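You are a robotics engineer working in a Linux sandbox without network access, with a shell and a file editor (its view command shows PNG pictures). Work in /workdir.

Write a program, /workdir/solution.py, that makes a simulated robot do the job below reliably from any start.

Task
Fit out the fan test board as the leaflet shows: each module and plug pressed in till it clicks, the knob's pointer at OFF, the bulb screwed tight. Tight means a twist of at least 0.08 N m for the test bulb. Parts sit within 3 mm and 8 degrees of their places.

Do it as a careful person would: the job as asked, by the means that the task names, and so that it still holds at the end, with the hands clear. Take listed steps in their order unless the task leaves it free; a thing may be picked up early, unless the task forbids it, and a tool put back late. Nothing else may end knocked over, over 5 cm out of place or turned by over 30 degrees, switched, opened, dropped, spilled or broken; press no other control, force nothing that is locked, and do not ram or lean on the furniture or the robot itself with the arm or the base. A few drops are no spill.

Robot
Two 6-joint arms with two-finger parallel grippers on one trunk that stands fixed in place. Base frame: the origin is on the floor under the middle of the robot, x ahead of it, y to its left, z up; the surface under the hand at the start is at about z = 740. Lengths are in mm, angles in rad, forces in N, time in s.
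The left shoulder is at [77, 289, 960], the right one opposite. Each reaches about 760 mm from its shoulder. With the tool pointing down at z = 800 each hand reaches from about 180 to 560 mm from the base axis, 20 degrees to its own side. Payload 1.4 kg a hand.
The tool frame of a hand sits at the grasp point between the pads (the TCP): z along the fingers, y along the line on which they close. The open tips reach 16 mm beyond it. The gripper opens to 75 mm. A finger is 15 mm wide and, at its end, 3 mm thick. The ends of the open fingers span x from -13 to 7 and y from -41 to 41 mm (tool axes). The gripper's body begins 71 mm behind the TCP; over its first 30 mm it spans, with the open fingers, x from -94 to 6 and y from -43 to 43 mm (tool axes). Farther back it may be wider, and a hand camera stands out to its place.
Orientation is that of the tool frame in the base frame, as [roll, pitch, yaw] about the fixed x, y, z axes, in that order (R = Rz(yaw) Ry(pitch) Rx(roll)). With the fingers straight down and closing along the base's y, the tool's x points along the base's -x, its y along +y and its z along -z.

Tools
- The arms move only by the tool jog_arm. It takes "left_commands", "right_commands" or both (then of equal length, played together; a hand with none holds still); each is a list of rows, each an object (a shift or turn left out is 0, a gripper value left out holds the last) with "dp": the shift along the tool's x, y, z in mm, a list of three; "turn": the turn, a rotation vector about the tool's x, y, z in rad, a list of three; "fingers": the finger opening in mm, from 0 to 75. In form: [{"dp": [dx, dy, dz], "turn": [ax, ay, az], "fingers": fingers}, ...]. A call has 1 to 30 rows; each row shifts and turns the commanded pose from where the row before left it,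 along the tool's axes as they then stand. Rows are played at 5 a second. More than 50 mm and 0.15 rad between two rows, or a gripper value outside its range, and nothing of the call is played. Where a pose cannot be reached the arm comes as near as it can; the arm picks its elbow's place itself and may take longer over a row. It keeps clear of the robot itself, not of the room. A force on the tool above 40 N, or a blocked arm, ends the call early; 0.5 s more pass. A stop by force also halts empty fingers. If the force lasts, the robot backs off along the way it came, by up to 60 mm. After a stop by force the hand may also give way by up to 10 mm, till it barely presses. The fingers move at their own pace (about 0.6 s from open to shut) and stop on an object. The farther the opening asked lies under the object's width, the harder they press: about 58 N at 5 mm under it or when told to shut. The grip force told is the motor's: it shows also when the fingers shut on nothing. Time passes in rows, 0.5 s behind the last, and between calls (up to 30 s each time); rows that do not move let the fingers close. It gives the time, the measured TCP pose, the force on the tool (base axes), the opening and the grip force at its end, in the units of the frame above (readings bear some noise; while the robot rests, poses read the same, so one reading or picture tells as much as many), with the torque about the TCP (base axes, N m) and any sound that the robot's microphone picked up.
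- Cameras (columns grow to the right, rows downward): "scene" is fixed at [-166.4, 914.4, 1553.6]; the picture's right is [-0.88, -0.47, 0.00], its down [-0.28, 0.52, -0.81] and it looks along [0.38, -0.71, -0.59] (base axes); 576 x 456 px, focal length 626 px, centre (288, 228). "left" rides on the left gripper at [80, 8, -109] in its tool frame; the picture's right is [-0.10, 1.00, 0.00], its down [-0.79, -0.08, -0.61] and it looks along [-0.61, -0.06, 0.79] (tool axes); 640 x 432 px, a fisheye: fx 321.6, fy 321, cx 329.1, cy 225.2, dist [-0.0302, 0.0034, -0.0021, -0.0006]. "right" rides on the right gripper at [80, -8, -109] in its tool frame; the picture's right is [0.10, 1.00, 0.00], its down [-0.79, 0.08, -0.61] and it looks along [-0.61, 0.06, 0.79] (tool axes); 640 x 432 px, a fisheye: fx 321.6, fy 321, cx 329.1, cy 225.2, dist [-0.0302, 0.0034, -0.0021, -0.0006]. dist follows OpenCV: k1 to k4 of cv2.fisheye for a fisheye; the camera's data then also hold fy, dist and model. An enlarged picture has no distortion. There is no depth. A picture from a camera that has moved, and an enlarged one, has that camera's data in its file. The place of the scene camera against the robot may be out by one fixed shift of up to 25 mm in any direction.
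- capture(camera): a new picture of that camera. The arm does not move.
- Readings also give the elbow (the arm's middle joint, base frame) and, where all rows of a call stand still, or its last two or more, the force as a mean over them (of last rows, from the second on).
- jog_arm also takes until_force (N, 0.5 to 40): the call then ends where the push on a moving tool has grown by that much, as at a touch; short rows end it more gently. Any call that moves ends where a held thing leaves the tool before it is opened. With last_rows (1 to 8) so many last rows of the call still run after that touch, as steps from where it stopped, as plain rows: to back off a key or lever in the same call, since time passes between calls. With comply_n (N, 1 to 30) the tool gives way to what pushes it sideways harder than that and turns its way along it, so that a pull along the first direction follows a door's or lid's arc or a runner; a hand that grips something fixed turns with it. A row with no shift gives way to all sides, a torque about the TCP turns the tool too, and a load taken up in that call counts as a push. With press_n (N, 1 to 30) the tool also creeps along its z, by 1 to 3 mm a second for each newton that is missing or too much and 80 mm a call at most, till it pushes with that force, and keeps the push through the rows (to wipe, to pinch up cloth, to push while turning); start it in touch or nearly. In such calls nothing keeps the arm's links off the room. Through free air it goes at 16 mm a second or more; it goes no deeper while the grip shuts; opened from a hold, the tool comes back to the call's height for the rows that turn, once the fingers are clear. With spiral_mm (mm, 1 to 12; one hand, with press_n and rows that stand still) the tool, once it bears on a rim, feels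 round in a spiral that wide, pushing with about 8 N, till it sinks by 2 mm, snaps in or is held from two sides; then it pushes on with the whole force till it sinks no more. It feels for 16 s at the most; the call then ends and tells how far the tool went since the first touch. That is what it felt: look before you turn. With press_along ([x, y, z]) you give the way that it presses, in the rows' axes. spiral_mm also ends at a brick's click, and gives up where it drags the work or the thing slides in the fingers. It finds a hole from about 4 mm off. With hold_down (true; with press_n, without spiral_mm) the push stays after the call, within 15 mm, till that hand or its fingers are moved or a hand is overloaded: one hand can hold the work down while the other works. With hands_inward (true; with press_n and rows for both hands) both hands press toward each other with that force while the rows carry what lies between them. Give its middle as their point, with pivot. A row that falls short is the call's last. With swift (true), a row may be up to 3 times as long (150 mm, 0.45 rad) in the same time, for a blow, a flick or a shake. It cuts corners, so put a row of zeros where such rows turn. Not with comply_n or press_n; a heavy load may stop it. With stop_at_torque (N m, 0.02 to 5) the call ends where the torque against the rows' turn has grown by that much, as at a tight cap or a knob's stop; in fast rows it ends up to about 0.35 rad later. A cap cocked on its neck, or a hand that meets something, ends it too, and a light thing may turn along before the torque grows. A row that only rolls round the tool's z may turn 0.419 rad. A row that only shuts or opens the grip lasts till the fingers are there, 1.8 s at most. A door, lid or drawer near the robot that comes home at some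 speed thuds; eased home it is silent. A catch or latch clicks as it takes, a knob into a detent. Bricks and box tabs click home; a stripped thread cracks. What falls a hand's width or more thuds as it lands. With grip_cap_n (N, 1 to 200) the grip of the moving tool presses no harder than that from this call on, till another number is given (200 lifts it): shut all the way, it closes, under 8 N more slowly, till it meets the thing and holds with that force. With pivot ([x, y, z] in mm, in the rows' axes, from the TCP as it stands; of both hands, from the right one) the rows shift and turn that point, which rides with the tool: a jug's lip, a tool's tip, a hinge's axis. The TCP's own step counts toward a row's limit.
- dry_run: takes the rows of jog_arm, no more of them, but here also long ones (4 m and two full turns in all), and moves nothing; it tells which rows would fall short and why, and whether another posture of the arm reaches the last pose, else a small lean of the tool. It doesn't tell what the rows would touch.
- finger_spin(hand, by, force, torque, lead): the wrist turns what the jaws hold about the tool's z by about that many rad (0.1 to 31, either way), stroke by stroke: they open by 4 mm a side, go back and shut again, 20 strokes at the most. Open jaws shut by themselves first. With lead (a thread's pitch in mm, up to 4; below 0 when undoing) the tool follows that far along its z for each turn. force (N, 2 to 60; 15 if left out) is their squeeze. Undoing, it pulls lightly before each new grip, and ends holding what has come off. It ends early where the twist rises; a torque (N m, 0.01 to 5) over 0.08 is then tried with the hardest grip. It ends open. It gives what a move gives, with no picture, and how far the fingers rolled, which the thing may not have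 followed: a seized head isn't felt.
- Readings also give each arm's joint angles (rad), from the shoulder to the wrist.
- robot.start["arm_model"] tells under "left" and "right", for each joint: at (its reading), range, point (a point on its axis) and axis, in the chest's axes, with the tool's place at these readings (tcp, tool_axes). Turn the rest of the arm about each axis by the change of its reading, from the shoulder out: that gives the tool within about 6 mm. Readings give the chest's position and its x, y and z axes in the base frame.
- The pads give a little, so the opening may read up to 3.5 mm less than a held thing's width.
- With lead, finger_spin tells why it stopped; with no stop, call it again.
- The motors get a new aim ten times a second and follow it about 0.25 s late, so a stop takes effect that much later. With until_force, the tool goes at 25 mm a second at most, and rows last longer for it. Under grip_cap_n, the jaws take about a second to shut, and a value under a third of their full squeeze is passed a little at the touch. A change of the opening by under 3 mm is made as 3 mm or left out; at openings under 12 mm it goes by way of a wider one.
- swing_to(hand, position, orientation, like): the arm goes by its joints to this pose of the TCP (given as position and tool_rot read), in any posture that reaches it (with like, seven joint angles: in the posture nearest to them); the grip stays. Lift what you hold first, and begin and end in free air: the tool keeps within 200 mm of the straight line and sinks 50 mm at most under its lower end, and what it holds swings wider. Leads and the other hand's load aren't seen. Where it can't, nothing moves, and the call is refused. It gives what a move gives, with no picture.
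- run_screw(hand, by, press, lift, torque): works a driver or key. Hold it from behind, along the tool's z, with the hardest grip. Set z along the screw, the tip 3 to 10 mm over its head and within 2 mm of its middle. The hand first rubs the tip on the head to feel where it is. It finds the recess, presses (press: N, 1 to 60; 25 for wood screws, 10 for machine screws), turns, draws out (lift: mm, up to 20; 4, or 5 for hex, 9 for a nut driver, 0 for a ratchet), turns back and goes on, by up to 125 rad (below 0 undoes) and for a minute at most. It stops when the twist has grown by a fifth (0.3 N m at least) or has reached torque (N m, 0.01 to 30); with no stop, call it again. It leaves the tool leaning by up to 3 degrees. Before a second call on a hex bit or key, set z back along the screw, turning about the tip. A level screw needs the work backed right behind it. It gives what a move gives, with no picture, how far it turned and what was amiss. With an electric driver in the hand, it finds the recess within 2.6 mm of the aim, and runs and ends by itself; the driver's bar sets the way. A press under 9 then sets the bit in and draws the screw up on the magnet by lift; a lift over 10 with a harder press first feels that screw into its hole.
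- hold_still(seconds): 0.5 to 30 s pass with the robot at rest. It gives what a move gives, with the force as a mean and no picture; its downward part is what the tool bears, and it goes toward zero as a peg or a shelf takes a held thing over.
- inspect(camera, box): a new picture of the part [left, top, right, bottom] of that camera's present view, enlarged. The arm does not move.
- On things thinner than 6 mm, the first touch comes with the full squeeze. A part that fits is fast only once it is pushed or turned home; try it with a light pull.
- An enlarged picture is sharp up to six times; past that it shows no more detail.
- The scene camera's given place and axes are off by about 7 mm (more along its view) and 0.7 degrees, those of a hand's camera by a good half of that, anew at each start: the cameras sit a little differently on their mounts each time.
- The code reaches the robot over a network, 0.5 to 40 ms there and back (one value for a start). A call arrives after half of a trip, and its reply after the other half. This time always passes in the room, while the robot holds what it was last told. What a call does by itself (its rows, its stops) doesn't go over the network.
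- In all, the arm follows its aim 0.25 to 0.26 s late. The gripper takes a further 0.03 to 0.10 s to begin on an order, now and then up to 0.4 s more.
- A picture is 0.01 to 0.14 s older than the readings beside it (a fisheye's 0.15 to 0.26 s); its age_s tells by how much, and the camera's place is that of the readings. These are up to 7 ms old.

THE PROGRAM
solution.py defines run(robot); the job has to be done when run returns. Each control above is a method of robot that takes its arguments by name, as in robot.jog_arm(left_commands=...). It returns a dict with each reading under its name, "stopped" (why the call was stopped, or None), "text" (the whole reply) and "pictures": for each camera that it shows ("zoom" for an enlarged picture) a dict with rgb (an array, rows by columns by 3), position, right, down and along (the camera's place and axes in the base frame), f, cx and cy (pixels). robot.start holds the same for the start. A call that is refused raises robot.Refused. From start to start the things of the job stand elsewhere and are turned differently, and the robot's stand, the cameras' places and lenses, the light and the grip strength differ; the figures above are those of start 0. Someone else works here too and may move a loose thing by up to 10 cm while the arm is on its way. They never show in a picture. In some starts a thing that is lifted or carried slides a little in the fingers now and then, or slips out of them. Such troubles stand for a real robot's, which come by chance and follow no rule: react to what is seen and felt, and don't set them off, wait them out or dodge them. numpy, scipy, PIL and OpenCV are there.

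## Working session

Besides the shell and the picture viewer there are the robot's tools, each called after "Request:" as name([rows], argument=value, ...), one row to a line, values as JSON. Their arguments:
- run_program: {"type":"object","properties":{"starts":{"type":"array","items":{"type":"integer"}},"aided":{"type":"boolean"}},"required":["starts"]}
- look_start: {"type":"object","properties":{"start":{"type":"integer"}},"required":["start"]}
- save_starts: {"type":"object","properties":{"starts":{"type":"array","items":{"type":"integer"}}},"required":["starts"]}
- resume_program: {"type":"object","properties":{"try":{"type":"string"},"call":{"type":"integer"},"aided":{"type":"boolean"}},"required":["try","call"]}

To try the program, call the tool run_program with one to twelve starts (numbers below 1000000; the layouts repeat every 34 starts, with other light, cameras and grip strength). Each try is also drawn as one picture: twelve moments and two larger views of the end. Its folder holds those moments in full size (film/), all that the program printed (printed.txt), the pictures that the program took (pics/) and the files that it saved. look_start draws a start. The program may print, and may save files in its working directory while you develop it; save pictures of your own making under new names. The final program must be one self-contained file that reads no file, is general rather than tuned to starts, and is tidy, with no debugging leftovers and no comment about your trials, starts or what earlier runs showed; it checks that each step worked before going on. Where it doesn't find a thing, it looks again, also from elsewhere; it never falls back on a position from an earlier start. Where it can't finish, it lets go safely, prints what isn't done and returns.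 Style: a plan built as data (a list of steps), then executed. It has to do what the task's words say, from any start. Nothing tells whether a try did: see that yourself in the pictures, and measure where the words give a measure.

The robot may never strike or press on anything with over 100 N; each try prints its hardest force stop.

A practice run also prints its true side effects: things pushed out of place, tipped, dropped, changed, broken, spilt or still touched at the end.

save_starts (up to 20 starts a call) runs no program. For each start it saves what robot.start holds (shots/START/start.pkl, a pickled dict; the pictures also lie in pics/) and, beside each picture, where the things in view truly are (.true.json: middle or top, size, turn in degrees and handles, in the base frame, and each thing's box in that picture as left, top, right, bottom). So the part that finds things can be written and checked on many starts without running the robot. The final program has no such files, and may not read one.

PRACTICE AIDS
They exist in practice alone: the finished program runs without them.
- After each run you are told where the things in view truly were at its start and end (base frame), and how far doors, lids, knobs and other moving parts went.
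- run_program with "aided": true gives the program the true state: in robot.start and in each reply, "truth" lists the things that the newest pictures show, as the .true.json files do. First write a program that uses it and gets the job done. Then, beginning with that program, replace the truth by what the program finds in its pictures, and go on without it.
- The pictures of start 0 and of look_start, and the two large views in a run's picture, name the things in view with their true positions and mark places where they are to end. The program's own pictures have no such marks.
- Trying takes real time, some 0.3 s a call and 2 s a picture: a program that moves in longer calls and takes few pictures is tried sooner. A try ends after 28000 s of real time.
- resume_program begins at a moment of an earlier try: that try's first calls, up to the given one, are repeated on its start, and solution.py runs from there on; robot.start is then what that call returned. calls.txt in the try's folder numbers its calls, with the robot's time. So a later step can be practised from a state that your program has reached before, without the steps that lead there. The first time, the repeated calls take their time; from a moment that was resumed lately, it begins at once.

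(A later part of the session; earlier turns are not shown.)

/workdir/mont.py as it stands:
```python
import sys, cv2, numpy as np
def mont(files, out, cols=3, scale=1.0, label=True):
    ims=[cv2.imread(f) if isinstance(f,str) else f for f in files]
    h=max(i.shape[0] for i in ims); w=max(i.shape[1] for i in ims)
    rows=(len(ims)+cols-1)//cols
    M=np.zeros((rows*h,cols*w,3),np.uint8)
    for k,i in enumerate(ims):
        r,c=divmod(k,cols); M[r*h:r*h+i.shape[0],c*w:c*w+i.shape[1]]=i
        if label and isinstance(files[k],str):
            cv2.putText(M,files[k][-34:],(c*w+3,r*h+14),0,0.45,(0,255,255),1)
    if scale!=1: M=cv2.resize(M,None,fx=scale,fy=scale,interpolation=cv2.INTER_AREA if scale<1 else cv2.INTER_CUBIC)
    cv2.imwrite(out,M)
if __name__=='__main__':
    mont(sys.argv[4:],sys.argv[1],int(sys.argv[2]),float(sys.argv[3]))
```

```bash
cd /workdir && cat src/47_find.py src/50_arm.py
```

```text
# ---------------------------------------------------------------- finding parts in pictures

def level_prior(shape, pose, mm, degrees):
    """Information on a shape's pose whose middle is known to so many mm and degrees along the base's axes."""
    A = adjoint(frame(pose[:3, :3]) @ frame(p=-shape.centre))
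    return A.T @ stiffness(mm, degrees) @ A


def ridges(view, k):
    """How much of an edge lies near each pixel of a level, for eight directions, with a border of 64 pixels."""
    if k not in view.maps:
        gx, gy = (cv2.Sobel(view.level(k), cv2.CV_32F, *axes, scale=1 / 8) for axes in ((1, 0), (0, 1)))
        a, b = (gx * gx - gy * gy).sum(2), 2 * (gx * gy).sum(2)
        power = np.hypot(a, b) + 1e-6
        sharp = power / (power + (0.022 * (view.level(k)[..., 0] + 14)) ** 2) * np.sqrt(power / cv2.dilate(power, np.ones((5, 5))))
        maps = []
        for angle in np.arange(8) * np.pi / 4:
            ridge = cv2.dilate(sharp * np.maximum((a * math.cos(angle) + b * math.sin(angle)) / power, 0) ** 2, np.ones((3, 3)))
            maps.append(np.pad(cv2.GaussianBlur(ridge, (0, 0), 0.8) - 0.5 * cv2.blur(ridge, (19, 19)), 64))
        view.maps[k] = np.float32(maps)
    return view.maps[k]


def tints(view):
    """Hue and brightness against the table near by, at half the size."""
    if "tints" not in view.maps:
        rgb = cv2.pyrDown(view.rgb.astype(np.float32)) / view.white + 1
        bright = rgb.mean(2, keepdims=True)
        wood = np.exp(-np.square((rgb / bright - TABLE_HUE) / 0.05).sum(2, keepdims=True)) + 1e-4
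        coarse = cv2.GaussianBlur(cv2.resize(np.dstack([bright * wood, wood]), (40, 40), interpolation=cv2.INTER_AREA), (0, 0), 5)
        light = cv2.resize(coarse[..., 0] / coarse[..., 1], rgb.shape[1::-1])
        view.maps["tints"] = np.float32(np.dstack([rgb / bright, np.log(bright[..., 0] / light)]))
    return view.maps["tints"]


@cache
def core(shape):
    """Points well inside a shape."""
    points = grid(*np.linspace(shape.low, shape.high, 11).T)
    points = points[shape.distance(points) < -3.5]
    return points[np.linspace(0, len(points) - 1, 40).astype(int)]


def colour_match(view, kind, pose):
    """From 0 to 1, how well the picture has the kind's colour where the part would be."""
    uv = np.clip(view.pixels(apply(pose, core(SHAPES[kind]))), 0, view.size - 1).astype(int) // 2
    seen, colour = tints(view)[uv[:, 1], uv[:, 0]], np.array(LOOKS[kind][0])
    hue = colour[:3] - 1
    share = np.clip((seen[:, :3] - 1) @ hue / (hue @ hue), 0.65, 1.4)
    astray = norm(seen[:, :3] - 1 - share[:, None] * hue) / (0.055 + 0.13 * norm(hue))
    lighter = seen[:, 3] - math.log(colour[3])
    dark = np.where(lighter > 0, lighter / (0.22 if colour[3] > 0.85 else 0.4), lighter / (0.3 if colour[3] > 0.85 else 0.9))
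    return np.sort(np.exp(-0.5 * (astray ** 2 + dark ** 2)))[16:].mean()


@cache
def outline(shape, direction):
    """A few edge samples that show from a direction."""
    index = shape.seen_from(shape.centre + 350 * unit(np.array(direction, float)))[0]
    total = np.cumsum(shape.weights[index])
    return index[np.searchsorted(total, (np.arange(64) + 0.5) / 64 * total[-1])]


def slide(view, shape, poses, reach):
    """Shifts each pose, level and by up to reach mm, to where its edges lie best; gives the scores and the poses."""
    middles = apply(poses, shape.centre)
    scale = view.f / norm(middles[0] - view.eye)
    k = int(np.clip(round(math.log2(scale / 0.85)), 0, 3))
    index = np.array([outline(shape, tuple(d)) for d in np.rint(4 * unit(apply(inv(poses), view.eye) - shape.centre)).tolist()])
    uv, ahead = (view.pixels(apply(poses, shape.points[index] + s * shape.tangents[index])) / 2 ** k for s in (0, 1))
    maps = ridges(view, k)
    height, width = maps.shape[1:]
    span = min(int(reach * scale / 2 ** k), 30)
    offsets = grid(*[np.arange(-span, span + 1, 2)] * 2).astype(int)
    cells = np.clip(np.rint(uv) + 64, 31, [width - 32, height - 32]).astype(int)
    slants = (np.rint(heading(ahead - uv) / (np.pi / 8)).astype(int) + 4) % 8
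    scores = maps.take(((slants * height + cells[..., 1]) * width + cells[..., 0])[..., None] + offsets @ [1, width]).mean(1)
    moved = view.ground(view.pixels(middles) + offsets[scores.argmax(1)] * 2 ** k, middles[:, 2:])
    return scores.max(1), frame(p=moved - middles) @ poses


def lies(kind, usual):
    """The ways in which a part may lie: the usual ones, or all of them."""
    poses = rests(kind)
    if kind == "capacitor":
        poses = [*poses, *[shift(z=20) @ frame(ry(a)) @ frame(p=-SHAPES[kind].centre) for a in (0.85, 2.2)]]
    return poses[:2 if kind in ("bulb", "capacitor", "fuse carrier") else 1] if usual else poses


def guesses(view, kinds, uv, floor, usual):
    """The kinds and poses that may explain what shows round a pixel, the likeliest first."""
    found = []
    for kind in kinds:
        shape = SHAPES[kind]
        for rest in lies(kind, usual):
            upright = abs(rest[2, 2]) > 0.99
            count = 1 if upright and not LOOKS[kind][1] else 26 // (LOOKS[kind][1] if upright else 1)
            place = view.ground(uv, floor + apply(rest, shape.centre)[2]) * [1, 1, 0] + floor * UP
            scores, poses = slide(view, shape, frame(rz(np.arange(count) * np.pi / 13), place) @ rest, 0.8 * shape.radius + 3)
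            pose = poses[scores.argmax()]
            found.append((scores.max() * (0.25 + colour_match(view, kind, pose)), kind, pose))
    return sorted(found, key=lambda guess: -guess[0])


def best_turn(views, kind, pose, prior, but=None):
    """The best fit among the turns of a part about its own axis that look nearly alike."""
    count = {"knob": 12, "capacitor": 6, "bulb": 1}.get(kind, 2 if LOOKS[kind][1] == 1 else 1)
    turns = frame(rz(np.arange(count) * 2 * np.pi / max(LOOKS[kind][1], 1) / count))
    return max((fit_shape(views, SHAPES[kind], pose @ T, adjoint(T).T @ prior @ adjoint(T), 2.5, but=but) for T in turns),
               key=lambda fit: fit.score)


def recognise(view, kinds, uv, floor=TABLE, usual=True):
    """The merit, kind and pose of the part that shows round a pixel."""
    best = (0, None, None)
    ranked = guesses(view, kinds, uv, floor, usual)[:4]
    for rank, kind, pose in ranked:
        if rank > max(0.2, 0.62 * ranked[0][0]):
            shape = SHAPES[kind]
            fit = fit_shape([view], shape, pose, level_prior(shape, pose, (5, 5, 1.5), (4, 4, 12)), 4.5, most=120)
            merit = fit.score * (0.35 + 0.65 * colour_match(view, kind, fit.pose)) * min(1, fit.shown + 0.35)
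            best = max(best, (merit * (shape.radius / 30) ** 0.15, kind, fit.pose), key=lambda entry: entry[0])
    return best


def paint(mask, view, shape, pose):
    corners = apply(pose, shape.corners)
    if len(corners) <= 8:
        corners = np.linspace(corners[:, None], corners, 12).reshape(-1, 3)
    corners = corners[apply(inv(view.camera), corners)[:, 2] > 15]
    if len(corners) > 2:
        cv2.fillConvexPoly(mask, cv2.convexHull(np.int32(view.pixels(corners) / 2)), 1)


def spots(view, explained):
    """Pixels round which there are edges that none of the explained shapes account for."""
    mask = np.zeros(view.level(1).shape[:2], np.uint8)
    for shape, pose in explained:
        paint(mask, view, shape, pose)
    edges = np.maximum(ridges(view, 1).max(0)[64:-64, 64:-64] - 0.3, 0) * (1 - cv2.dilate(mask, np.ones((7, 7))))
    size = view.f / (view.eye[2] - TABLE) / 2
    density = cv2.GaussianBlur(edges, (0, 0), 11 * size)
    peaks = (density == cv2.dilate(density, np.ones((int(16 * size) | 1,) * 2))) & (density > 0.025)
    return np.argwhere(peaks)[:, ::-1] * 2.0


def find_parts(views, wanted, board, known, usual=True):
    """Looks in the views for the wanted kinds, among all that the known things don't account for."""
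    found, wanted = [], list(wanted)
    solid = [t for t in known if t.kind not in ("table", "wall", "beam")]
    hidden = [t for t in solid if t.kind not in RACKS and (usual or t.kind != "board")]
    seeds = []
    for view in views:
        hand = list(view.covers)
        view.covers += [(t.shape, t.pose, -1.0) for t in solid]
        for uv in spots(view, [cover[:2] for cover in hand] + [(t.shape, t.pose) for t in hidden]):
            place = view.ground(uv, TABLE + 15)
            on_table = apply(inv(board), place)[:2]
            if (on_table > TABLE_LOW - 25).all() and (on_table < TABLE_HIGH + 10).all():
                seeds.append((unit(view.eye - place)[2] * min(1, np.minimum(uv, view.size - uv).min() / 70), view, uv))
    seeds.sort(key=lambda seed: -seed[0])
    results = {}
    for least in (0.62, 0.52, 0.42):
        for n, (_, view, uv) in enumerate(seeds):
            if not wanted or any(t.shape.hides(apply(inv(t.pose), view.ground(uv[None], TABLE)), apply(inv(t.pose), view.eye), 3)[0] for t in found):
                continue
            if n not in results or results[n][0] > 0.3:
                floors = [TABLE] + [PLATE + 8] * (not usual and BOARD_BOX.distance(apply(inv(board), view.ground(uv[None], PLATE)))[0] < 25)
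                results[n] = max((recognise(view, sorted(set(wanted)), uv, floor, usual) for floor in floors), key=lambda entry: entry[0])
            merit, kind, pose = results[n]
            if merit > least and clearance(apply(pose, core(SHAPES[kind])), 0, [t for t in solid + found if t.kind not in RACKS]) > -1:
                found.append(Thing(kind, best_turn([view], kind, pose, level_prior(SHAPES[kind], pose, 2, (6, 6, 12))).pose))
                found[-1].merit = merit
                wanted.remove(kind)
                for other in views:
                    other.covers.append((SHAPES[kind], found[-1].pose, 0.5))
    return found


def find_racks(views, board):
    """The two racks to the right of the board."""
    racks = []
    for kind, (place, shape) in RACKS.items():
        guess = board @ shift(*place, TABLE - PLATE)
        fits = []
        for view in sorted(views, key=lambda view: -view.edges(shape, guess, 40)[1] - unit(view.eye - guess[:3, 3])[2])[:3]:
            scores, poses = slide(view, shape, guess @ frame(rz(np.radians(np.arange(-9, 10, 1.5)))), 30)
            pose = poses[scores.argmax()]
            fits.append(fit_shape([view], shape, pose, stiffness((5, 5, 0.7), (0.5, 0.5, 3)), 4))
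        fit = max(fits, key=lambda fit: fit.score * fit.shown)
        racks.append(Thing(kind, fit.pose, shape) if fit.score > 0.45 else Thing(kind, guess, shape, 15))
    return racks


# ---------------------------------------------------------------- moving an arm

JOINT_DRAG = np.radians([0.42, 0.76, 0.3, 1.08, 1.08, 0.86])
LOAD_DRAG = np.radians([0, 0.1, 0.13, 0.2, 0.2, 0])
LOAD_DROOP = np.radians([0, 0.028, 0.035, 0, 0, 0])
JOINT_STICK = np.radians([0.1, 0.1, 0.1, 0.05, 0.02, 0.02])
JOINT_LAG = np.array([0.06, 0.06, 0.06, 0.15, 0.15, 0.15])
JOINT_SPRING = np.array([80, 80, 80, 10, 10, 10])
ROW_TIME = 0.2


class Trouble(Exception):
    """A step didn't go as it should."""


Shot = namedtuple("Shot", "picture hand q play gap")


class Arm:
    """One arm with its hand and camera. Poses are true ones, joint angles are as they read."""

    def __init__(self, robot, hand):
        self.robot, self.hand, self.side = robot, hand, SIDES[hand]
        self.model = Calibration(self.side)
        self.lens, self.white = robot.start["pictures"][hand], np.ones(3)
        self.q = self.command = self.read(robot.start)
        self.play, self.reluctance = np.zeros(6), np.zeros((2, 6))
        self.gap, self.reply = robot.start[hand + "_grip_width"], robot.start

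    def read(self, reply):
        """The joint angles that agree best with the joint and the tool readings."""
        q = np.delete(np.array(reply[self.hand + "_joint angles"], float), 2)
        told = frame(Rotation.from_euler("xyz", reply[self.hand + "_tool_rot"]).as_matrix(), reply[self.hand + "_position"])
        weights = np.array([3.3] * 3 + [1100] * 3)
        J = jacobian(self.side, q) * weights[:, None]
        return q + np.linalg.solve(J.T @ J + np.eye(6) * 1700 ** 2, J.T @ (offset(chain(self.side, q)[0], told) * weights))

    def note(self, reply, commands=()):
        """Takes in a reply, and follows the gears' play through the commands that led to it."""
        q = self.read(reply)
        for command in commands:
            dragged = np.clip(self.q, command - self.drag(q) * 1.5, command + self.drag(q) * 1.5)
            self.q, self.play = dragged, np.clip(self.play - (dragged - self.q) / GEAR_PLAY, -1, 1)
        self.q, self.play = q, np.clip(self.play - (q - self.q) / GEAR_PLAY, -1, 1)
        self.gap, self.reply = reply[self.hand + "_grip_width"], reply

    @property
    def tool(self):
        return self.model.tool(self.q, self.play)

    def drag(self, q):
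        """How far each joint trails its command."""
        return JOINT_DRAG + LOAD_DRAG * abs(load(self.side, q))

    def holding(self, q):
        """The command under which the joints rest at q with no pull either way."""
        return q - LOAD_DROOP * load(self.side, q)

    def reach(self, T):
        q = self.model.joints(T)
        if np.isnan(q).any():
            raise Trouble("out of reach")
        return q

    def send(self, commands, fingers=None, **options):
        """Plays joint commands, a row each, or more where a row would be too long."""
        commands = np.array([self.command, *commands])
        poses = chain(self.side, commands)[0]
        steps = twist_of(inv(poses[:-1]) @ poses[1:])
        counts = 1 + np.maximum(norm(steps[:, :3]) / 45, norm(steps[:, 3:]) / 0.135).astype(int)
        commands = np.vstack([np.linspace(a, b, n + 1)[1:] for a, b, n in zip(commands, commands[1:], counts)])
        for batch in np.array_split(commands, math.ceil(len(commands) / 30)):
            poses = chain(self.side, np.vstack([self.command, batch]))[0]
            rows = [{"dp": step[:3].tolist(), "turn": step[3:].tolist()} for step in twist_of(inv(poses[:-1]) @ poses[1:])]
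            if fingers is not None:
                rows[0]["fingers"] = float(fingers)
            self.note(self.robot.jog_arm(**{self.hand + "_commands": rows}, **options), batch)
            self.command = self.q if self.reply["stopped"] else batch[-1]
            if self.reply["stopped"]:
                raise Trouble(f"the {self.hand} arm was stopped: {self.reply['stopped']}")

    def follow(self, path, speed, fingers=None):
        """Runs along joint angles that are given closely, leading the joints by their friction and lag."""
        poses = chain(self.side, path)[0]
        steps = twist_of(inv(poses[:-1]) @ poses[1:])
        length = np.r_[0, np.cumsum(np.max([norm(steps[:, :3]), 330 * norm(steps[:, 3:]), 260 * abs(np.diff(path, axis=0)).max(1)], 0))]
        count = 3 + int(length[-1] / (speed * ROW_TIME))
        strides = np.minimum(np.minimum(np.arange(count), np.arange(count)[::-1]) + 0.7, 3)
        marks = np.r_[0, np.cumsum(strides)] / strides.sum() * length[-1]
        path = np.array([np.interp(marks, length, column) for column in path.T]).T
        rate = np.diff(path, axis=0) / ROW_TIME
        way = np.tanh(np.diff(path, axis=0) / strides[:, None] * strides.sum() / math.radians(0.2))
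        drag = self.drag(path[1:]) + np.where(way > 0, *self.reluctance[::-1])
        commands = self.holding(path[1:]) + way * drag
        commands[:-1] += (rate[:-1] + rate[1:]) / 2 * JOINT_LAG
        self.send([*commands, commands[-1], self.holding(path[-1])], fingers)
        if speed < 100:
            self.learn(path[0], path[-1], 0.25)

    def glide(self, goal, speed=60.0, fingers=None):
        """Moves the tool straight to the pose goal."""
        self.follow(self.reach(between(self.tool, goal, np.linspace(0, 1, 12))), speed, fingers)

    def learn(self, before, goal, rate):
        """Takes a shortfall in free air as a sign of more friction."""
        way = np.sign(goal - before) * (abs(goal - before) > math.radians(0.04))
        index = (way > 0).astype(int), np.arange(6)
        self.reluctance[index] = np.clip(self.reluctance[index] + rate * np.clip(way * (goal - self.q), -0.006, 0.006), -0.008, 0.01)

    def nudge(self, step):
        """Turns the joints by small angles against their friction."""
        way, before = np.sign(step) * (abs(step) > math.radians(0.04)), self.q
        kick = self.holding(before) + way * (abs(step) + self.drag(before) + JOINT_STICK + np.where(way > 0, *self.reluctance[::-1]))
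        self.send([kick, kick, kick, self.holding(before + step)])
        self.learn(before, before + step, 0.45)

    def pushing(self, T, point, force, torque=(0, 0, 0)):
        """The command under which the tool, held at the pose T, presses with a force (N) through a point of its frame."""
        q = self.reach(T)
        effort = np.r_[np.divide(force, 1000), torque] @ jacobian(self.side, q + self.model.errors[:6], point)
        return self.holding(q) + effort * (1 / JOINT_SPRING + GEAR_GIVE)

    def settle(self, goal, held=np.eye(4), mm=(0.7, 0.7, 1.2), degrees=(1, 1, 0.8), tries=6):
        """Nudges the arm till the frame held, given in the tool's, is at goal within mm and degrees along the base's axes."""
        weights = 1 / np.r_[mm, np.radians(degrees)]
        for attempt in range(tries + 1):
            off = offset(self.tool @ held, goal) * weights
            if abs(off).max() < 1 or attempt == tries:
                return abs(off).max()
            J = jacobian(self.side, self.q + self.model.errors[:6], held[:3, 3]) * weights[:, None]
            for joints in ([3, 4, 5], [0, 3, 4, 5], [1, 3, 4, 5], [2, 3, 4, 5], [0, 1, 3, 4, 5], range(6)):
                step = np.zeros(6)
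                step[joints] = np.linalg.solve(J[:, joints].T @ J[:, joints] + np.eye(len(joints)) * 30 ** 2, J[:, joints].T @ off)
                if abs(off - J @ step).max() < 0.7:
                    break
            self.nudge(step + np.sign(step) * GEAR_PLAY * (1 + np.sign(step) * self.play) * (abs(step) > math.radians(0.03)))

    def grip(self, opening):
        self.send([self.command], opening)

    def shoot(self, points):
        """An enlarged picture that takes in the points, as far as the camera sees them."""
        c = apply(inv(self.tool @ self.model.mount), points)
        aside = np.minimum(np.arctan2(norm(c[:, :2]), c[:, 2]), 0.8)
        uv = unit(c[:, :2]) * (aside * self.lens["f"])[:, None] + [self.lens["cx"], self.lens["cy"]]
        size = np.array(self.lens["rgb"].shape[1::-1])
        low = np.clip(uv.min(0), 0, size - 40)
        box = np.r_[low, np.clip(uv.max(0), low + 40, size)].round().astype(int)
        picture = self.robot.inspect(camera=self.hand, box=box.tolist())["pictures"]["zoom"]
        return Shot(picture, self.hand, self.q, self.play, self.gap)

    def view(self, shot, tool=None):
        tool = self.model.tool(shot.q, shot.play) if tool is None else tool
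        return View(shot.picture, tool @ self.model.mount, finger_covers(tool, shot.gap, 1.0), self.white)


def lazy_route(nodes, passable):
    """The shortest way from the first node to the second, trying only the links that it would take."""
    cost, tried = cdist(nodes * [1.6, 1.6, 1.2, 1, 1, 1], nodes * [1.6, 1.6, 1.2, 1, 1, 1]) + 0.5, set()
    for _ in range(150):
        before = dijkstra(cost, indices=1, return_predecessors=True)[1]
        if before[0] < 0:
            break
        way = [0]
        while way[-1] != 1:
            way.append(before[way[-1]])
        for a, b in zip(way, way[1:]):
            if (a, b) not in tried and not passable(nodes[a], nodes[b]):
                cost[a, b] = cost[b, a] = 0
                break
            tried.add((a, b))
        else:
            return way
    return None
```

```bash
cd /workdir && cat src/55_grasp.py src/60_cell.py src/65_plan.py dev/t_survey.py dev/g1.py dev/g2.py build.sh
```

```text
# ---------------------------------------------------------------- ways to hold a part

Grasps = namedtuple("Grasps", "tools widths costs")
CAP_HOLDS = [(22.3, 5), (23.9, 5), (25.5, 5), (13, 4)]

# For each kind: the (height, finger depth) pairs at which it may be held, the firmest first, and the y of its side faces.
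HOLDS = {"bulb holder": ([(37, 7), (37, 5), (21.5, 3)], 0), "bulb": ([(49.5, 8), (49.5, 5)], 0),
         "fuse carrier": ([(24, 6), (24, 2.5)], 0), "knob": ([(11.5, 7), (12, 4)], 0),
         "capacitor": ([(41, 6), (41, 3.5), (33, 5)], 0), "neon tester": ([(28, 7), (28, 3.5)], 0),
         "three-pin plug": ([(29, 7), (29, 4)], -6)}


@cache
def grasps(kind):
    """Tool poses in the part's frame, by the bearing of the fingers' line (rows), with widths and costs."""
    shape, (holds, side_y) = SHAPES[kind], HOLDS.get(kind, (CAP_HOLDS, 0))
    count = 24 if kind in ROUND or kind == "bulb holder" else 4
    bearing, tilt, choice = grid(np.arange(count) * 2 * np.pi / count, np.radians(np.arange(-172.5, 181, 7.5)), range(len(holds))).T
    height, depth = np.array(holds)[choice.astype(int)].T
    across = rz(bearing)[..., 1]
    line = np.arange(-45, 45.1, 0.5)
    centres = np.c_[np.zeros_like(height), side_y * across[:, 0] ** 2, height]
    lines = {tuple(key) for key in np.c_[centres, across]}
    spans = {key: line[shape.distance(key[:3] + np.outer(line, key[3:])) < 0.05][[0, -1]] for key in lines}
    low, high = np.array([spans[tuple(key)] for key in np.c_[centres, across]]).T
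    tools = pointing(centres + across * (low + high)[:, None] / 2, bearing, tilt) @ shift(z=depth - 16)
    free = clearance(*hand_balls(tools, high - low + 5, 1), [Thing(kind, np.eye(4))], 3) > 0
    useful = (abs(tilt) < 1.2) | (np.round(np.degrees(tilt) / 7.5) % 2 == 0)
    costs = np.where(free & useful & (high - low < 62), 0.12 * choice + 0.5 * (depth < 4), np.inf)
    return Grasps(tools.reshape(count, -1, 4, 4), (high - low).reshape(count, -1), costs.reshape(count, -1))


def steady(part):
    """Poses over the origin in which a part may be set down for a new grip."""
    if part.kind == "capacitor":
        lying = rests("capacitor")[1]
        roll = heading(lying[2, :2]) - heading(part.pose[2, :2])
        return lying @ frame(rz(roll + np.radians([0, -30, 30])))
    poses = np.array(rests(part.kind))
    upright = (poses[:, 2, 2] > 0.99) & (part.kind not in ("fuse carrier", "neon tester"))
    sideways = (abs(poses[:, 2, 2]) < 0.35) & (part.kind != "bulb") & (part.pose[2, 2] < 0.9 or not upright.any())
    return poses[upright | sideways]


# ---------------------------------------------------------------- both arms in the room

SIGHT = unit(np.array([-0.3, 0, 0.95]))


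class Cell:
    """The two arms, what they hold and what stands round them."""

    def __init__(self, robot):
        self.arms = [Arm(robot, hand) for hand in SIDES]
        self.fixed, self.parts = [], []
        self.loads = {}
        self.rng = np.random.default_rng(0)

    def other(self, arm):
        return self.arms[arm is self.arms[0]]

    def balls(self, arm, q, gap=None):
        centres, radii = arm_balls(arm.model, q, arm.gap if gap is None else gap)
        if arm in self.loads:
            part, held = self.loads[arm]
            corners = part.shape.corners[::1 + len(part.shape.corners) // 40]
            centres = np.concatenate([centres, apply(arm.model.tool(q) @ held, corners)], -2)
            radii = np.r_[radii, np.zeros(len(corners))]
        return centres, radii

    def room(self, arm, q, gap=None):
        """How near the arm comes to anything, at each of the joint angles q."""
        carried = [part for part, _ in self.loads.values()]
        balls, other = self.balls(arm, q, gap), self.other(arm)
        return np.minimum(clearance(*balls, [t for t in self.fixed + self.parts if t not in carried]),
                          apart(*balls, *self.balls(other, other.q)) - 12)

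    def travel(self, arm, goal, fingers=None):
        """Takes the arm to the joint angles goal, on a way that keeps clear of everything."""
        gap = arm.gap if fingers is None else max(fingers, arm.gap)
        ends = np.array([arm.q, goal])
        tight, tools = self.room(arm, ends, gap), arm.model.tool(ends)

        def passable(growth, a, b):
            q = np.linspace(a, b, 3 + int(abs(b - a).max() / 0.035))
            away = cdist(arm.model.tool(q)[:, :3, 3], tools[:, :3, 3]) + 150 * cdist(q, ends)
            return (self.room(arm, q, gap) > np.minimum((tight - 1 + growth * away).min(1), 22)).all()

        lifts = np.array([shift(z=up) @ T @ shift(z=-back) for T in tools for up, back in grid([0, 30, 70, 120, 180], [0, 50])[1:]])
        hubs = arm.model.joints(pointing(self.rng.uniform([250, -150, 950], [480, 330, 1060], (40, 3)) * [1, arm.side, 1],
                                         self.rng.uniform(-1.5, 1.5, 40), self.rng.uniform(0, 0.7, 40)))
        nodes = np.vstack([arm.model.joints(lifts), hubs, ends + [0.2, 0, 0, 0, 0, 0]])
        nodes = nodes[np.isfinite(nodes).all(1)]
        nodes = np.vstack([ends, nodes[self.room(arm, nodes, gap) > min(8, *tight)]])
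        way = next(filter(None, (lazy_route(nodes, partial(passable, growth)) for growth in (0.12, 0.05, 0))), None)
        if way is None:
            raise Trouble("no clear way")
        for node in nodes[way[1:]]:
            arm.follow(np.linspace(arm.q, node, 12), 180, fingers)

    def park(self, arm):
        home = np.radians([-7 * (arm.side > 0), -14, 107, 76, 90, 0])
        if abs(arm.q - home).max() > 0.05:
            self.travel(arm, home)

    def outlooks(self, arm, target, distances):
        """Joint angles, clear of everything, from which the arm's camera sees the target past the fingers."""
        yaw, tilt, distance = grid(np.radians(np.arange(-165, 180, 15)), np.radians(np.arange(-30, 61, 10)), distances).T
        q = arm.model.joints(pointing(target, yaw, tilt) @ frame(p=-np.outer(distance, SIGHT) - arm.model.mount[:3, 3]))
        q = q[q[:, 2] > 0.65]
        return q[self.room(arm, q) > 25]


# ---------------------------------------------------------------- choosing grips

Seat = namedtuple("Seat", "pose depth")
Move = namedtuple("Move", "cost arm grip width goal seated")
REGRIP = 3.0


def grip_costs(cell, arm, part, tools, widths, rise, seated):
    """How awkward it is for the arm to come straight down from rise mm above to each of the tool poses."""
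    costs = np.full(tools.shape[:-2], np.inf)
    lean, roll = np.arccos(np.clip(-tools[..., 2, 2], -1, 1)), abs(tools[..., 2, 1])
    index = np.nonzero((lean < 1.25) & (roll < (0.05 if seated else 0.36)) & np.isfinite(widths))
    q, above = arm.model.joints(np.array([tools[index], shift(z=rise) @ tools[index]]))
    spare = np.minimum(np.minimum(q, above) - JOINT_LOW, JOINT_HIGH - np.maximum(q, above))
    good = spare.min(1) > 0.04
    index, q, spare = tuple(k[good] for k in index), q[good], spare[good]
    things = [t for t in cell.fixed + cell.parts if t is not part]
    for chunk in np.array_split(np.arange(len(q)), 1 + len(q) // 1500):
        where = tuple(k[chunk] for k in index)
        centres, radii = arm_balls(arm.model, q[chunk], np.broadcast_to(widths, costs.shape)[where] + (4 if seated else 8))
        fingers = clearance(centres[:, radii == 0], 0, things, 8)
        sideways = clearance(centres[:, radii == 0] + 5 * UP, 0, things, 8)
        body = clearance(centres[:, radii > 0], radii[radii > 0], things, 20)
        cost = (0.9 * lean[where] ** 2 + 4 * roll[where] ** 2 + 0.6 * np.exp(-spare[chunk] / 0.15).sum(1)
                + 1.5 * np.exp(-sideways / 2.5) + 1.2 * np.exp(-body / 7))
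        costs[where] = np.where((fingers > (0.8 if seated else 1.5)) & (body > 3), cost, np.inf)
    return costs


def free_spots(cell, part, count=7):
    """Places on the table, spread out, with room for a part and the fingers."""
    places = apply(cell.board, at(grid(np.arange(-300, 301, 15), np.arange(-225, 60, 15)), TABLE - PLATE + 16))
    others = [t for t in cell.fixed + cell.parts if t is not part and t.kind != "table"]
    room = clearance(places[:, None], part.shape.radius, others, 45)
    merit = np.where(room > 6, room - 0.25 * np.maximum(340 - places[:, 0], 0) - 0.06 * abs(places[:, 1]), -np.inf)
    chosen = []
    while len(chosen) < count and np.isfinite(merit.max()):
        chosen.append(places[merit.argmax()] * [1, 1, 0] + TABLE * UP)
        merit[norm(places[:, :2] - chosen[-1][:2]) < 70] = -np.inf
    return np.array(chosen)


def next_move(cell, part, seat, shunned=()):
    """The best way to take a part to its seat, or else to a place from which it can be taken there."""
    tools, widths, costs = grasps(part.kind)
    count, order = len(tools), LOOKS[part.kind][1] or len(tools)
    widths = np.where(np.isfinite(costs), widths, np.inf)
    picks, ends, twins = [], [], []
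    for arm in cell.arms:
        picks.append(costs + grip_costs(cell, arm, part, part.pose @ tools, widths, 45, False))
        for other, grip in shunned:
            picks[-1] += (other is arm) * 2 * np.exp(-norm(twist_of(inv(grip) @ tools)[..., 3:]) / 0.3)
        direct = grip_costs(cell, arm, part, seat.pose @ tools, widths, seat.depth + 22, True)
        alike = np.array([np.roll(direct, -k * count // order, 0) for k in range(order)])
        ends.append(alike.min(0))
        twins.append(alike.argmin(0))
    picks, ends = np.array(picks), np.array(ends)
    a, *g = best = np.unravel_index(np.argmin(picks + ends), picks.shape)
    g = tuple(g)
    move = Move((picks + ends)[best], cell.arms[a], tools[g], widths[g], seat.pose @ frame(rz(twins[a][g] * 2 * np.pi / order)), True)
    if move.cost < REGRIP + 1.2 or np.isinf(picks).all():
        return move
    yaws = rz(np.arange(12) * np.pi / 6)
    places = np.array([frame(yaws, spot) @ rest for spot in free_spots(cell, part) for rest in steady(part)]).reshape(-1, 4, 4)
    for hops in (1, 2):
        used = np.isfinite(picks) | np.isfinite(ends) if hops == 1 else np.isfinite([costs, costs]) & (costs < 0.1)
        used |= np.isfinite(picks) | np.isfinite(ends)
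        there = np.full((len(places),) + picks.shape, np.inf, np.float32)
        for a, arm in enumerate(cell.arms):
            there[:, a, used[a]] = grip_costs(cell, arm, part, places[:, None] @ tools[used[a]], widths[used[a]], 45, False)
        onward = ends
        for _ in range(hops):
            left = (there + costs + onward).min((1, 2, 3)) + REGRIP
            totals = there + left[:, None, None, None]
            onward = np.minimum(ends, totals.min(0))
        p, a, *g = best = np.unravel_index(np.argmin(totals + picks), totals.shape)
        if (totals + picks)[best] < move.cost:
            move = Move((totals + picks)[best], cell.arms[a], tools[tuple(g)], widths[tuple(g)], places[p], False)
        if np.isfinite(move.cost):
            break
    return move


# The leaflet's order: each part's kind, its place on the board, how high its foot ends above the plate, and how deep it goes in.
Step = namedtuple("Step", "kind x y z depth")
PLAN = [Step("bulb holder", -104, 35, -16, 16), Step("capacitor socket", -24, 35, -16, 16),
        Step("two-pin socket", 52, 35, -16, 16), Step("three-pin socket", 116, 35, -16, 16),
        Step("main switch", -116, -35, -16, 16), Step("fuse base", -80, -35, -16, 16), Step("pilot lamp", -44, -35, -16, 16),
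        Step("rocker switch", -4, -35, -16, 16), Step("rocker switch", 27, -35, -16, 16), Step("rocker switch", 58, -35, -16, 16),
        Step("fan regulator", 116, -35, -16, 16),
        Step("bulb", -104, 35, 14, 16),
        Step("fuse carrier", -80, -35, -2, 13), Step("knob", 116, -35, 11.5, 10.5),
        Step("capacitor", -43, 35, -1, 12), Step("capacitor", -5, 35, -1, 12),
        Step("neon tester", 52, 35, -5.2, 16.2), Step("three-pin plug", 116, 35, -5.3, 16.3)]


import pickle,time
LOG={'shots':[],'moves':[]}
_shoot=Arm.shoot;_follow=Arm.follow;TAG=['']
def shoot(arm,pts):
    s=_shoot(arm,pts);LOG['shots'].append(dict(hand=s.hand,q=s.q,play=s.play,gap=s.gap,tag=TAG[0],f=s.picture['f'],cx=s.picture['cx'],cy=s.picture['cy']));return s
def follow(arm,path,speed,fingers=None):
    _follow(arm,path,speed,fingers);LOG['moves'].append((arm.hand,path[0],path[-2],path[-1],arm.q,speed))
Arm.shoot=shoot;Arm.follow=follow

def ortho(view, low, high, z, step):
    X, Y = np.meshgrid(np.arange(low[0], high[0], step), np.arange(low[1], high[1], step), indexing="ij")
    uv = view.pixels(np.stack([X, Y, np.full_like(X, z)], -1)).astype(np.float32)
    return cv2.remap(view.rgb, uv, None, cv2.INTER_LINEAR)

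def find_board(view):
    low, step = np.array([250, -350]), 2.5
    top = ortho(view, low, (850, 400), PLATE, step).min(2).astype(np.float32)
    best = (-1, None)
    for yaw, scale in grid(np.radians(np.arange(-114, -65, 4)), [0.92, 1, 1.08]):
        template = np.zeros((96, 144), np.float32)
        for outline, value in [(PLATE_OUTLINE, 1)] + [(rect(w - 3.6, 40.4, x, y), 0) for x, y, w in WINDOWS]:
            uv = (outline @ rz(yaw)[:2, :2].T * scale / step + [48, 72])[:, ::-1]
            cv2.fillConvexPoly(template, (uv * 8).round().astype(np.int32), value, shift=3)
        match = cv2.matchTemplate(top, template - cv2.GaussianBlur(template, (0, 0), 8), cv2.TM_CCORR)
        _, value, _, (u, v) = cv2.minMaxLoc(match)
        if value > best[0]:
            best = value, frame(rz(yaw), [*(low + step * np.array([v + 48, u + 72])), PLATE])
    return best[1]

def fit_board(view, guess, reach):
    fits = [fit_shape([view], BOARD, guess @ shift(*d), stiffness(25, 5), 12) for d in grid([-reach, 0, reach], [-reach, 0, reach])]
    return fit_shape([view], BOARD, max(fits, key=lambda f: f.score).pose, stiffness(25, 5), 2, most=600)

def prepare(robot,count=9):
    cell=Cell(robot);left,right=cell.arms
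    cell.fixed=[furniture(np.eye(4))[0],Thing('x',np.eye(4),block((150,900),(-900,900),(700,860))),Thing('x',np.eye(4),block((620,900),(-900,900),(700,1050)))]
    cell.park(right);TAG[0]='first'
    cell.travel(left,left.reach(pointing([380, 110, 1020], -0.25, 0.45)), 0)
    v=left.view(left.shoot(grid([330,720],[-220,280],[PLATE])))
    f=fit_board(v,find_board(v),8);board=frame(rz(heading(f.pose[:3,0])),[*f.pose[:2,3],PLATE]);print('board',f.score,board[:3,3].round())
    def setup(pad):
        cell.fixed=furniture(board)+[Thing('x',np.eye(4),block((150,900),(-900,900),(700,820+pad)))]
        for t in cell.fixed[2:5]:t.pad+=pad
    setup(25)
    sightings=[];TAG[0]='cal'
    for arm in cell.arms:
        guess=f.pose if arm is left else board
        cands=np.vstack([cell.outlooks(arm,apply(board,[-X*arm.side,0,0]),[270,340]) for X in (0,70)])
        cands=cands[arm.model.tool(cands)[:,2,2]<-.7]
        w=np.array([2,1.5,1,1.3,1.5,.8]);chosen=[np.argmin(abs(cands-cands.mean(0))@w)]
        while len(chosen)<count: chosen.append(np.argmax(cdist(cands*w,cands[chosen]*w).min(1)))
        todo=[cands[k] for k in chosen]
        while todo:
            cell.travel(arm,todo.pop(int(np.argmin([abs(c-arm.q).max() for c in todo]))),0)
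            s=arm.shoot(apply(board,at(PLATE_OUTLINE*1.05,0)));v=arm.view(s);g=fit_board(v,guess,18)
            if g.score>.55: sightings.append(Sighting(arm.hand,s.q,s.play,inv(v.camera)@g.pose,g.information));guess=g.pose
            else: print('poor',arm.hand,g.score,g.shown)
        if arm is left: cell.park(arm)
    models,board=calibrate(sightings,board)
    for arm in cell.arms: arm.model=models[arm.hand]
    R=np.array([twist_of(inv(board)@models[s.hand].tool(s.q,s.play)@models[s.hand].mount@s.seen) for s in sightings])
    print(len(sightings),'rms',R.std(0)[:3].round(2),np.degrees(R.std(0)[3:]).round(2),board[:3,3].round(1),np.degrees(heading(board[:3,0])).round(1))
    LOG['errors']={h:models[h].errors for h in models};LOG['board']=board;setup(0);cell.board=board
    return cell

def survey(cell):
    x0,y0=cell.board[:2,3];TAG[0]='survey'
    for arm,ys in ((cell.arms[1],(-30,-220,-410)),(cell.arms[0],(-70,130,320))):
        for x,y in [(x,y) for k,y in enumerate(ys) for x in (-165,10,190)[::1-2*(k%2)]]:
            t=np.array([x0+x,y0+y,TABLE+15]);q=cell.outlooks(arm,t,[320,370])
            if not len(q): print('no view',arm.hand,x,y);continue
            eye=(arm.model.tool(q)@arm.model.mount)[:,:3,3]
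            cell.travel(arm,q[np.argmin(norm(eye[:,:2]-t[:2])/200+.3*abs(q-arm.q).max(1))]);arm.shoot(t+at(circle(140),0))
        cell.park(arm)

def run(robot):
    try:
        cell=prepare(robot);survey(cell)
        if 'extra' in globals(): extra(cell)
    finally:
        pickle.dump(LOG,open('log.pkl','wb'));print('cpu',time.process_time())
from dev.fake import *
def cell_for(k):
    b,R,F,E,A=pickle.load(open(f'/workdir/tmp/found{k}.pkl','rb'));c=Cell(Fake(k));c.board=b
    for a in c.arms:a.model=Calibration(a.side,E[a.hand])
    c.fixed=furniture(b)+[Thing(n,p,RACKS[n][1]) for n,p in R];c.parts=[Thing(n,p) for n,p in F];return c
def desc(T):
    z=T[:3,2];return '%d@%d%s'%(np.degrees(np.arccos(-z[2])),np.degrees(heading(z)) if z[2]>-.999 else np.degrees(heading(-T[:3,0])),'h' if T[2,0]>.05 else '')
if __name__=='__main__':
  for k in [int(a) for a in sys.argv[1:]]:
    c=cell_for(k);done=[];t=time.time();out=[]
    for s in PLAN:
        seat=Seat(c.board@shift(s.x,s.y,s.z),s.depth);o=s.kind[:9]+':'
        part=min((p for p in c.parts if p.kind==s.kind and p not in done),key=lambda p:next_move(c,p,seat).cost if s.kind in('rocker switch','capacitor') else 0)
        for hop in range(4):
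            m=next_move(c,part,seat)
            if np.isinf(m.cost): o+=' FAIL';break
            o+=' %s%.1f[%s>%s]'%(m.arm.hand[0].upper(),m.cost,desc(part.pose@m.grip),desc(m.goal@m.grip));part.pose=m.goal
            if m.seated:break
        part.pose=seat.pose;done.append(part);out.append(o)
    print(k,c.board[:2,3].round(),'%.0fs'%(time.time()-t),' | '.join(out))
from dev.g1 import *
def why(c,arm,part,T,widths,rise,seated,n=4):
    lean=np.arccos(np.clip(-T[...,2,2],-1,1));ok=(lean<1.25)&(abs(T[...,2,1])<(.05 if seated else .36))&np.isfinite(widths)
    T=T[ok];w=widths[ok];q=arm.model.joints(T);qa=arm.model.joints(shift(z=rise)@T);g=np.isfinite(q).all(1);g2=g&np.isfinite(qa).all(1)
    print('  ',arm.hand,'cands',len(T),'ik',g.sum(),'ik above',g2.sum())
    if not g2.any():return
    T,w,q=T[g2],w[g2],q[g2];C,r=arm_balls(arm.model,q,w+(4 if seated else 8));th=[t for t in c.fixed+c.parts if t is not part]
    F=np.array([clearance(C[:,r==0],0,[t]) for t in th]);B=np.array([clearance(C[:,r>0],r[r>0],[t]) for t in th])
    for i in np.argsort(-np.minimum(F.min(0),B.min(0)-2))[:n]:
        print('     ',desc(T[i]),'finger %.1f %s'%(F[:,i].min(),th[F[:,i].argmin()].kind),'body %.1f %s'%(B[:,i].min(),th[B[:,i].argmin()].kind),np.degrees(q[i]).round())
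def at_step(k,n):
    c=cell_for(k);done=[]
    for s in PLAN[:n]:
        p=[p for p in c.parts if p.kind==s.kind and p not in done][0];p.pose=c.board@shift(s.x,s.y,s.z);done.append(p)
    s=PLAN[n];return c,[p for p in c.parts if p.kind==s.kind and p not in done],Seat(c.board@shift(s.x,s.y,s.z),s.depth)
if __name__=='__main__':
  for k,n in [(0,12),(0,15),(7,1),(7,14),(15,2),(15,6)]:
    c,ps,seat=at_step(k,n);part=ps[0];tools,widths,costs=grasps(part.kind);widths=np.where(np.isfinite(costs),widths,np.inf)
    print(k,PLAN[n].kind,part.middle.round(),'PICK')
    for a in c.arms:why(c,a,part,part.pose@tools,widths,45,False,2)
    print('  SEAT')
    for a in c.arms:why(c,a,part,seat.pose@tools,widths,seat.depth+22,True,2)
#!/bin/sh
cd /workdir; cat src/[0-9]*.py "$@" > solution.py; python3 -m py_compile solution.py
```

```bash
cd /workdir && cat dev/lib.py dev/fake.py dev/d1.py dev/d3.py dev/o2.py; ls runs | tail -20; ls runs/011_start0; ls tmp | head -50
```

```text
import sys,glob,pickle,json,time,os
sys.path.insert(0,'/workdir'); sys.path.insert(0,'/workdir/dev')
for _f in sorted(glob.glob('/workdir/src/[0-9]*.py')):
    exec(compile(open(_f).read(),_f,'exec'))
from mont import mont
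np.set_printoptions(precision=2,suppress=True,linewidth=170)
def campose(p):
    u,_,v=np.linalg.svd(np.c_[p['right'],p['down'],p['along']]);return frame(u@v,p['position'])
def draw(view,items,gamma=0.7,scale=1,crop=None):
    im=(255*(view.rgb[...,::-1]/255.)**gamma).astype(np.uint8)
    if scale!=1: im=cv2.resize(im,None,fx=scale,fy=scale,interpolation=cv2.INTER_CUBIC)
    im=np.ascontiguousarray(im);allp=[]
    for it in items:
        shape,pose=it[:2];col=it[2] if len(it)>2 else (0,0,255)
        idx,_=shape.seen_from(apply(inv(pose),view.camera[:3,3]))
        P=apply(pose,shape.points[idx]);ok=view.shows(P,but=pose)
        uv=(view.pixels(P)+.5)*scale-.5;allp.append(uv)
        for (u,v),o in zip(uv,ok):
            if o: cv2.circle(im,(int(round(u*8)),int(round(v*8))),6,col,-1,cv2.LINE_AA,3)
    if crop:
        uv=np.vstack(allp);c=(uv.min(0)+uv.max(0))/2;r=(uv.max(0)-uv.min(0)).max()*.6
        M=np.array([[crop/2/r,0,crop/2-c[0]*crop/2/r],[0,crop/2/r,crop/2-c[1]*crop/2/r]])
        im=cv2.warpAffine(im,M,(crop,crop),flags=cv2.INTER_AREA)
    return im
def show6(T): return np.r_[T[:3,3],np.degrees(turn_of(T[:3,:3]))]
def load_shots(run):
    L=pickle.load(open(run+'/log.pkl','rb'));files=sorted(glob.glob(run+'/pics/*_zoom.png'))
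    out=[]
    for m,f in zip(L['shots'],files):
        j=json.load(open(f[:-3]+'json'));j['rgb']=np.ascontiguousarray(cv2.imread(f)[...,::-1]);j.update(f=m['f'],cx=m['cx'],cy=m['cy'])
        out.append((Shot(j,m['hand'],m['q'],m['play'],m['gap']),m['tag']))
    return L,out
def mkview(models,s,covers=()):
    T=models[s.hand].tool(s.q,s.play)
    return View(s.picture,T@models[s.hand].mount,[*finger_covers(T,s.gap,1.0),*covers])
from dev.lib import *
class Fake:
    """kinematic stand-in: joints go exactly where told"""
    def __init__(s,k):
        s.start=pickle.load(open(f'shots/{k}/start.pkl','rb'));s.q={h:np.delete(np.array(s.start[h+'_joint angles']),2) for h in SIDES};s.gap={h:75 for h in SIDES};s.t=0
    def reply(s):
        r={'stopped':None,'text':''}
        for h in SIDES:
            T=chain(SIDES[h],s.q[h])[0];r.update({h+'_joint angles':np.insert(s.q[h],2,0),h+'_position':T[:3,3],h+'_tool_rot':Rotation.from_matrix(T[:3,:3]).as_euler('xyz'),h+'_grip_width':s.gap[h]})
        return r
    def jog_arm(s,**k):
        for h in SIDES:
            for row in k.get(h+'_commands',[]):
                assert norm(np.array(row['dp']))<50 and norm(np.array(row['turn']))<.15
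                s.q[h]=angles(SIDES[h],chain(SIDES[h],s.q[h])[0]@twist(np.r_[row['dp'],row['turn']]));s.gap[h]=row.get('fingers',s.gap[h]);s.t+=.2
        s.t+=.55;return s.reply()
    def inspect(s,**k): return {'pictures':{'zoom':s.start['pictures']['scene']}}
from dev.lib import *
from dev.o2 import load
NAME={'test bulb':'bulb','regulator knob':'knob','test capacitor':'capacitor'}
def truth(k):
    out={}
    for c in ('scene','left','right'):
        j=json.load(open(f'shots/{k}/pics/000_{c}.true.json'));j=j['things'] if isinstance(j,dict) else j
        for t in j:
            if 'centre' in t: out[(t['name'],tuple(t['centre']))]=t
    return [(NAME.get(n,n),np.array(m),t) for (n,m),t in out.items()]
if __name__=='__main__':
    for k in (0,1,5,6,7,8,9,10,12,14,15,18): print(k,len(truth(k)),end='; ')
from dev.d1 import *
ALL=[k for k in SHAPES]+['rocker switch']*2+['capacitor']
plate=np.c_[grid(np.arange(-120,140,20),[-3,3]),np.zeros(26)]
def sample(v,P):
    ok=v.shows(P);uv=v.pixels(P[ok]).round().astype(int);return v.rgb[uv[:,1],uv[:,0]].astype(float)
def loadw(k,run='011'):
    L,V,C,S=load(k,run);hands=[s.hand for s,t in S if t=='survey'];ch=[s.hand for s,t in S if t=='cal']
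    W={h:np.median(np.vstack([sample(v,apply(L['board'],plate)) for v,g in zip(C,ch) if g==h]),0) for h in SIDES}
    for v,h in zip(V,hands): v.white=np.float32(W[h]/W[h].mean())
    return L,V
def align(k,F,board):
    T=truth(k);R=rz(heading(board[:3,0])+np.pi/2);d=[]
    for t in F:
        c=[t.middle-R@m for n,m,j in T if n==t.kind]
        if c:d.append(min(c,key=norm))
    return frame(R,np.median(d,0)*[1,1,0])
def report(k,F,board,lim=.55):
    out=[];T=truth(k);A=align(k,F,board)
    for t in F:
        c=[(norm(apply(A,m)-t.middle),m,j) for n,m,j in T if n==t.kind]
        if not c:
            if t.merit<lim: out.append('%s %.2f %s'%(t.kind,t.merit,t.middle.round()))
            continue
        d,m,j=min(c,key=lambda x:x[0]);o=LOOKS[t.kind][1]
        dy=(np.degrees(heading((inv(A)@t.pose)[:3,0]))-j['yaw']+180/o)%(360/o)-180/o if o and j['tilt']==0 else 0
        if d>4 or abs(dy)>4 or t.merit<lim: out.append('%s m%.2f d%.1f dy%.0f'%(t.kind,t.merit,d,dy))
    miss=list(ALL)
    for t in F: miss.remove(t.kind)
    return '; '.join(out)+(' MISSING '+str(miss) if miss else '')
if __name__=='__main__':
    for k in (0,1,5,6,7,8,9,10,12,15,18):
        L,V=loadw(k);t=time.time();b=L['board'];R=find_racks(V,b);F=find_parts(V,ALL,b,furniture(b)+R)
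        print(k,'%.1fs'%(time.time()-t),report(k,F,b))
        pickle.dump((b,[(t.kind,t.pose) for t in R],[(t.kind,t.pose) for t in F],L['errors'],align(k,F,b)),open(f'tmp/found{k}.pkl','wb'))
from dev.lib import *
import sys
def load(k,run='011'):
    L,S=load_shots(f'runs/{run}_start{k}');models={h:Calibration(SIDES[h],L['errors'][h]) for h in SIDES}
    return L,[mkview(models,s) for s,t in S if t=='survey'],[mkview(models,s) for s,t in S if t=='cal'],S
def mosaic(views,board,z,low=(-300,-560),high=(380,560),step=1.4):
    X,Y=np.meshgrid(np.arange(high[0],low[0],-step),np.arange(high[1],low[1],-step),indexing='ij')
    P=np.stack([X+board[0,3],Y+board[1,3],np.full_like(X,z)],-1);best=np.zeros(X.shape);im=np.zeros(X.shape+(3,),np.uint8)
    for v in views:
        uv=v.pixels(P).astype(np.float32);w=unit(v.camera[:3,3]-P)[...,2]*((uv>1)&(uv<v.size-2)).all(-1)
        r=cv2.remap(v.rgb,uv,None,cv2.INTER_LINEAR);m=w>best;im[m]=r[m];best[m]=w[m]
    im=np.ascontiguousarray(im[...,::-1])
    for y in range(-500,600,100):
        u=int((high[1]-y)/step);cv2.line(im,(u,0),(u,im.shape[0]),(0,255,255),1);cv2.putText(im,str(y),(u+2,12),0,.35,(0,255,255))
    for x in range(-200,400,100):
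        u=int((high[0]-x)/step);cv2.line(im,(0,u),(im.shape[1],u),(0,255,255),1);cv2.putText(im,str(x),(2,u-2),0,.35,(0,255,255))
    return im
if __name__=='__main__':
    ims=[]
    for k in (0,9,12,18):
        L,V,C,S=load(k);ims.append(mosaic(V,L['board'],740))
    mont(ims,'tmp/o2.png',2)
005_start2
006_start0
007_start0
008_start0
009_start0
009_start2
010_start15
010_start3
011_start0
011_start1
011_start10
011_start12
011_start14
011_start15
011_start18
011_start5
011_start6
011_start7
011_start8
011_start9
calls.txt
film
film.png
log.pkl
pics
printed.txt
solution.py
010_start15.pkl
010_start3.pkl
A.pkl
A2.pkl
P.pkl
ba.pkl
cal7.pkl
d4.png
found0.pkl
found1.pkl
found10.pkl
found12.pkl
found14.pkl
found15.pkl
found18.pkl
found5.pkl
found6.pkl
found7.pkl
found8.pkl
found9.pkl
m.png
m2.png
o1.png
o2.png
o3.png
o4.png
p0.png
p1.png
p2.png
p3.png
q0.pkl
q2.pkl
q5.pkl
s1.png
```

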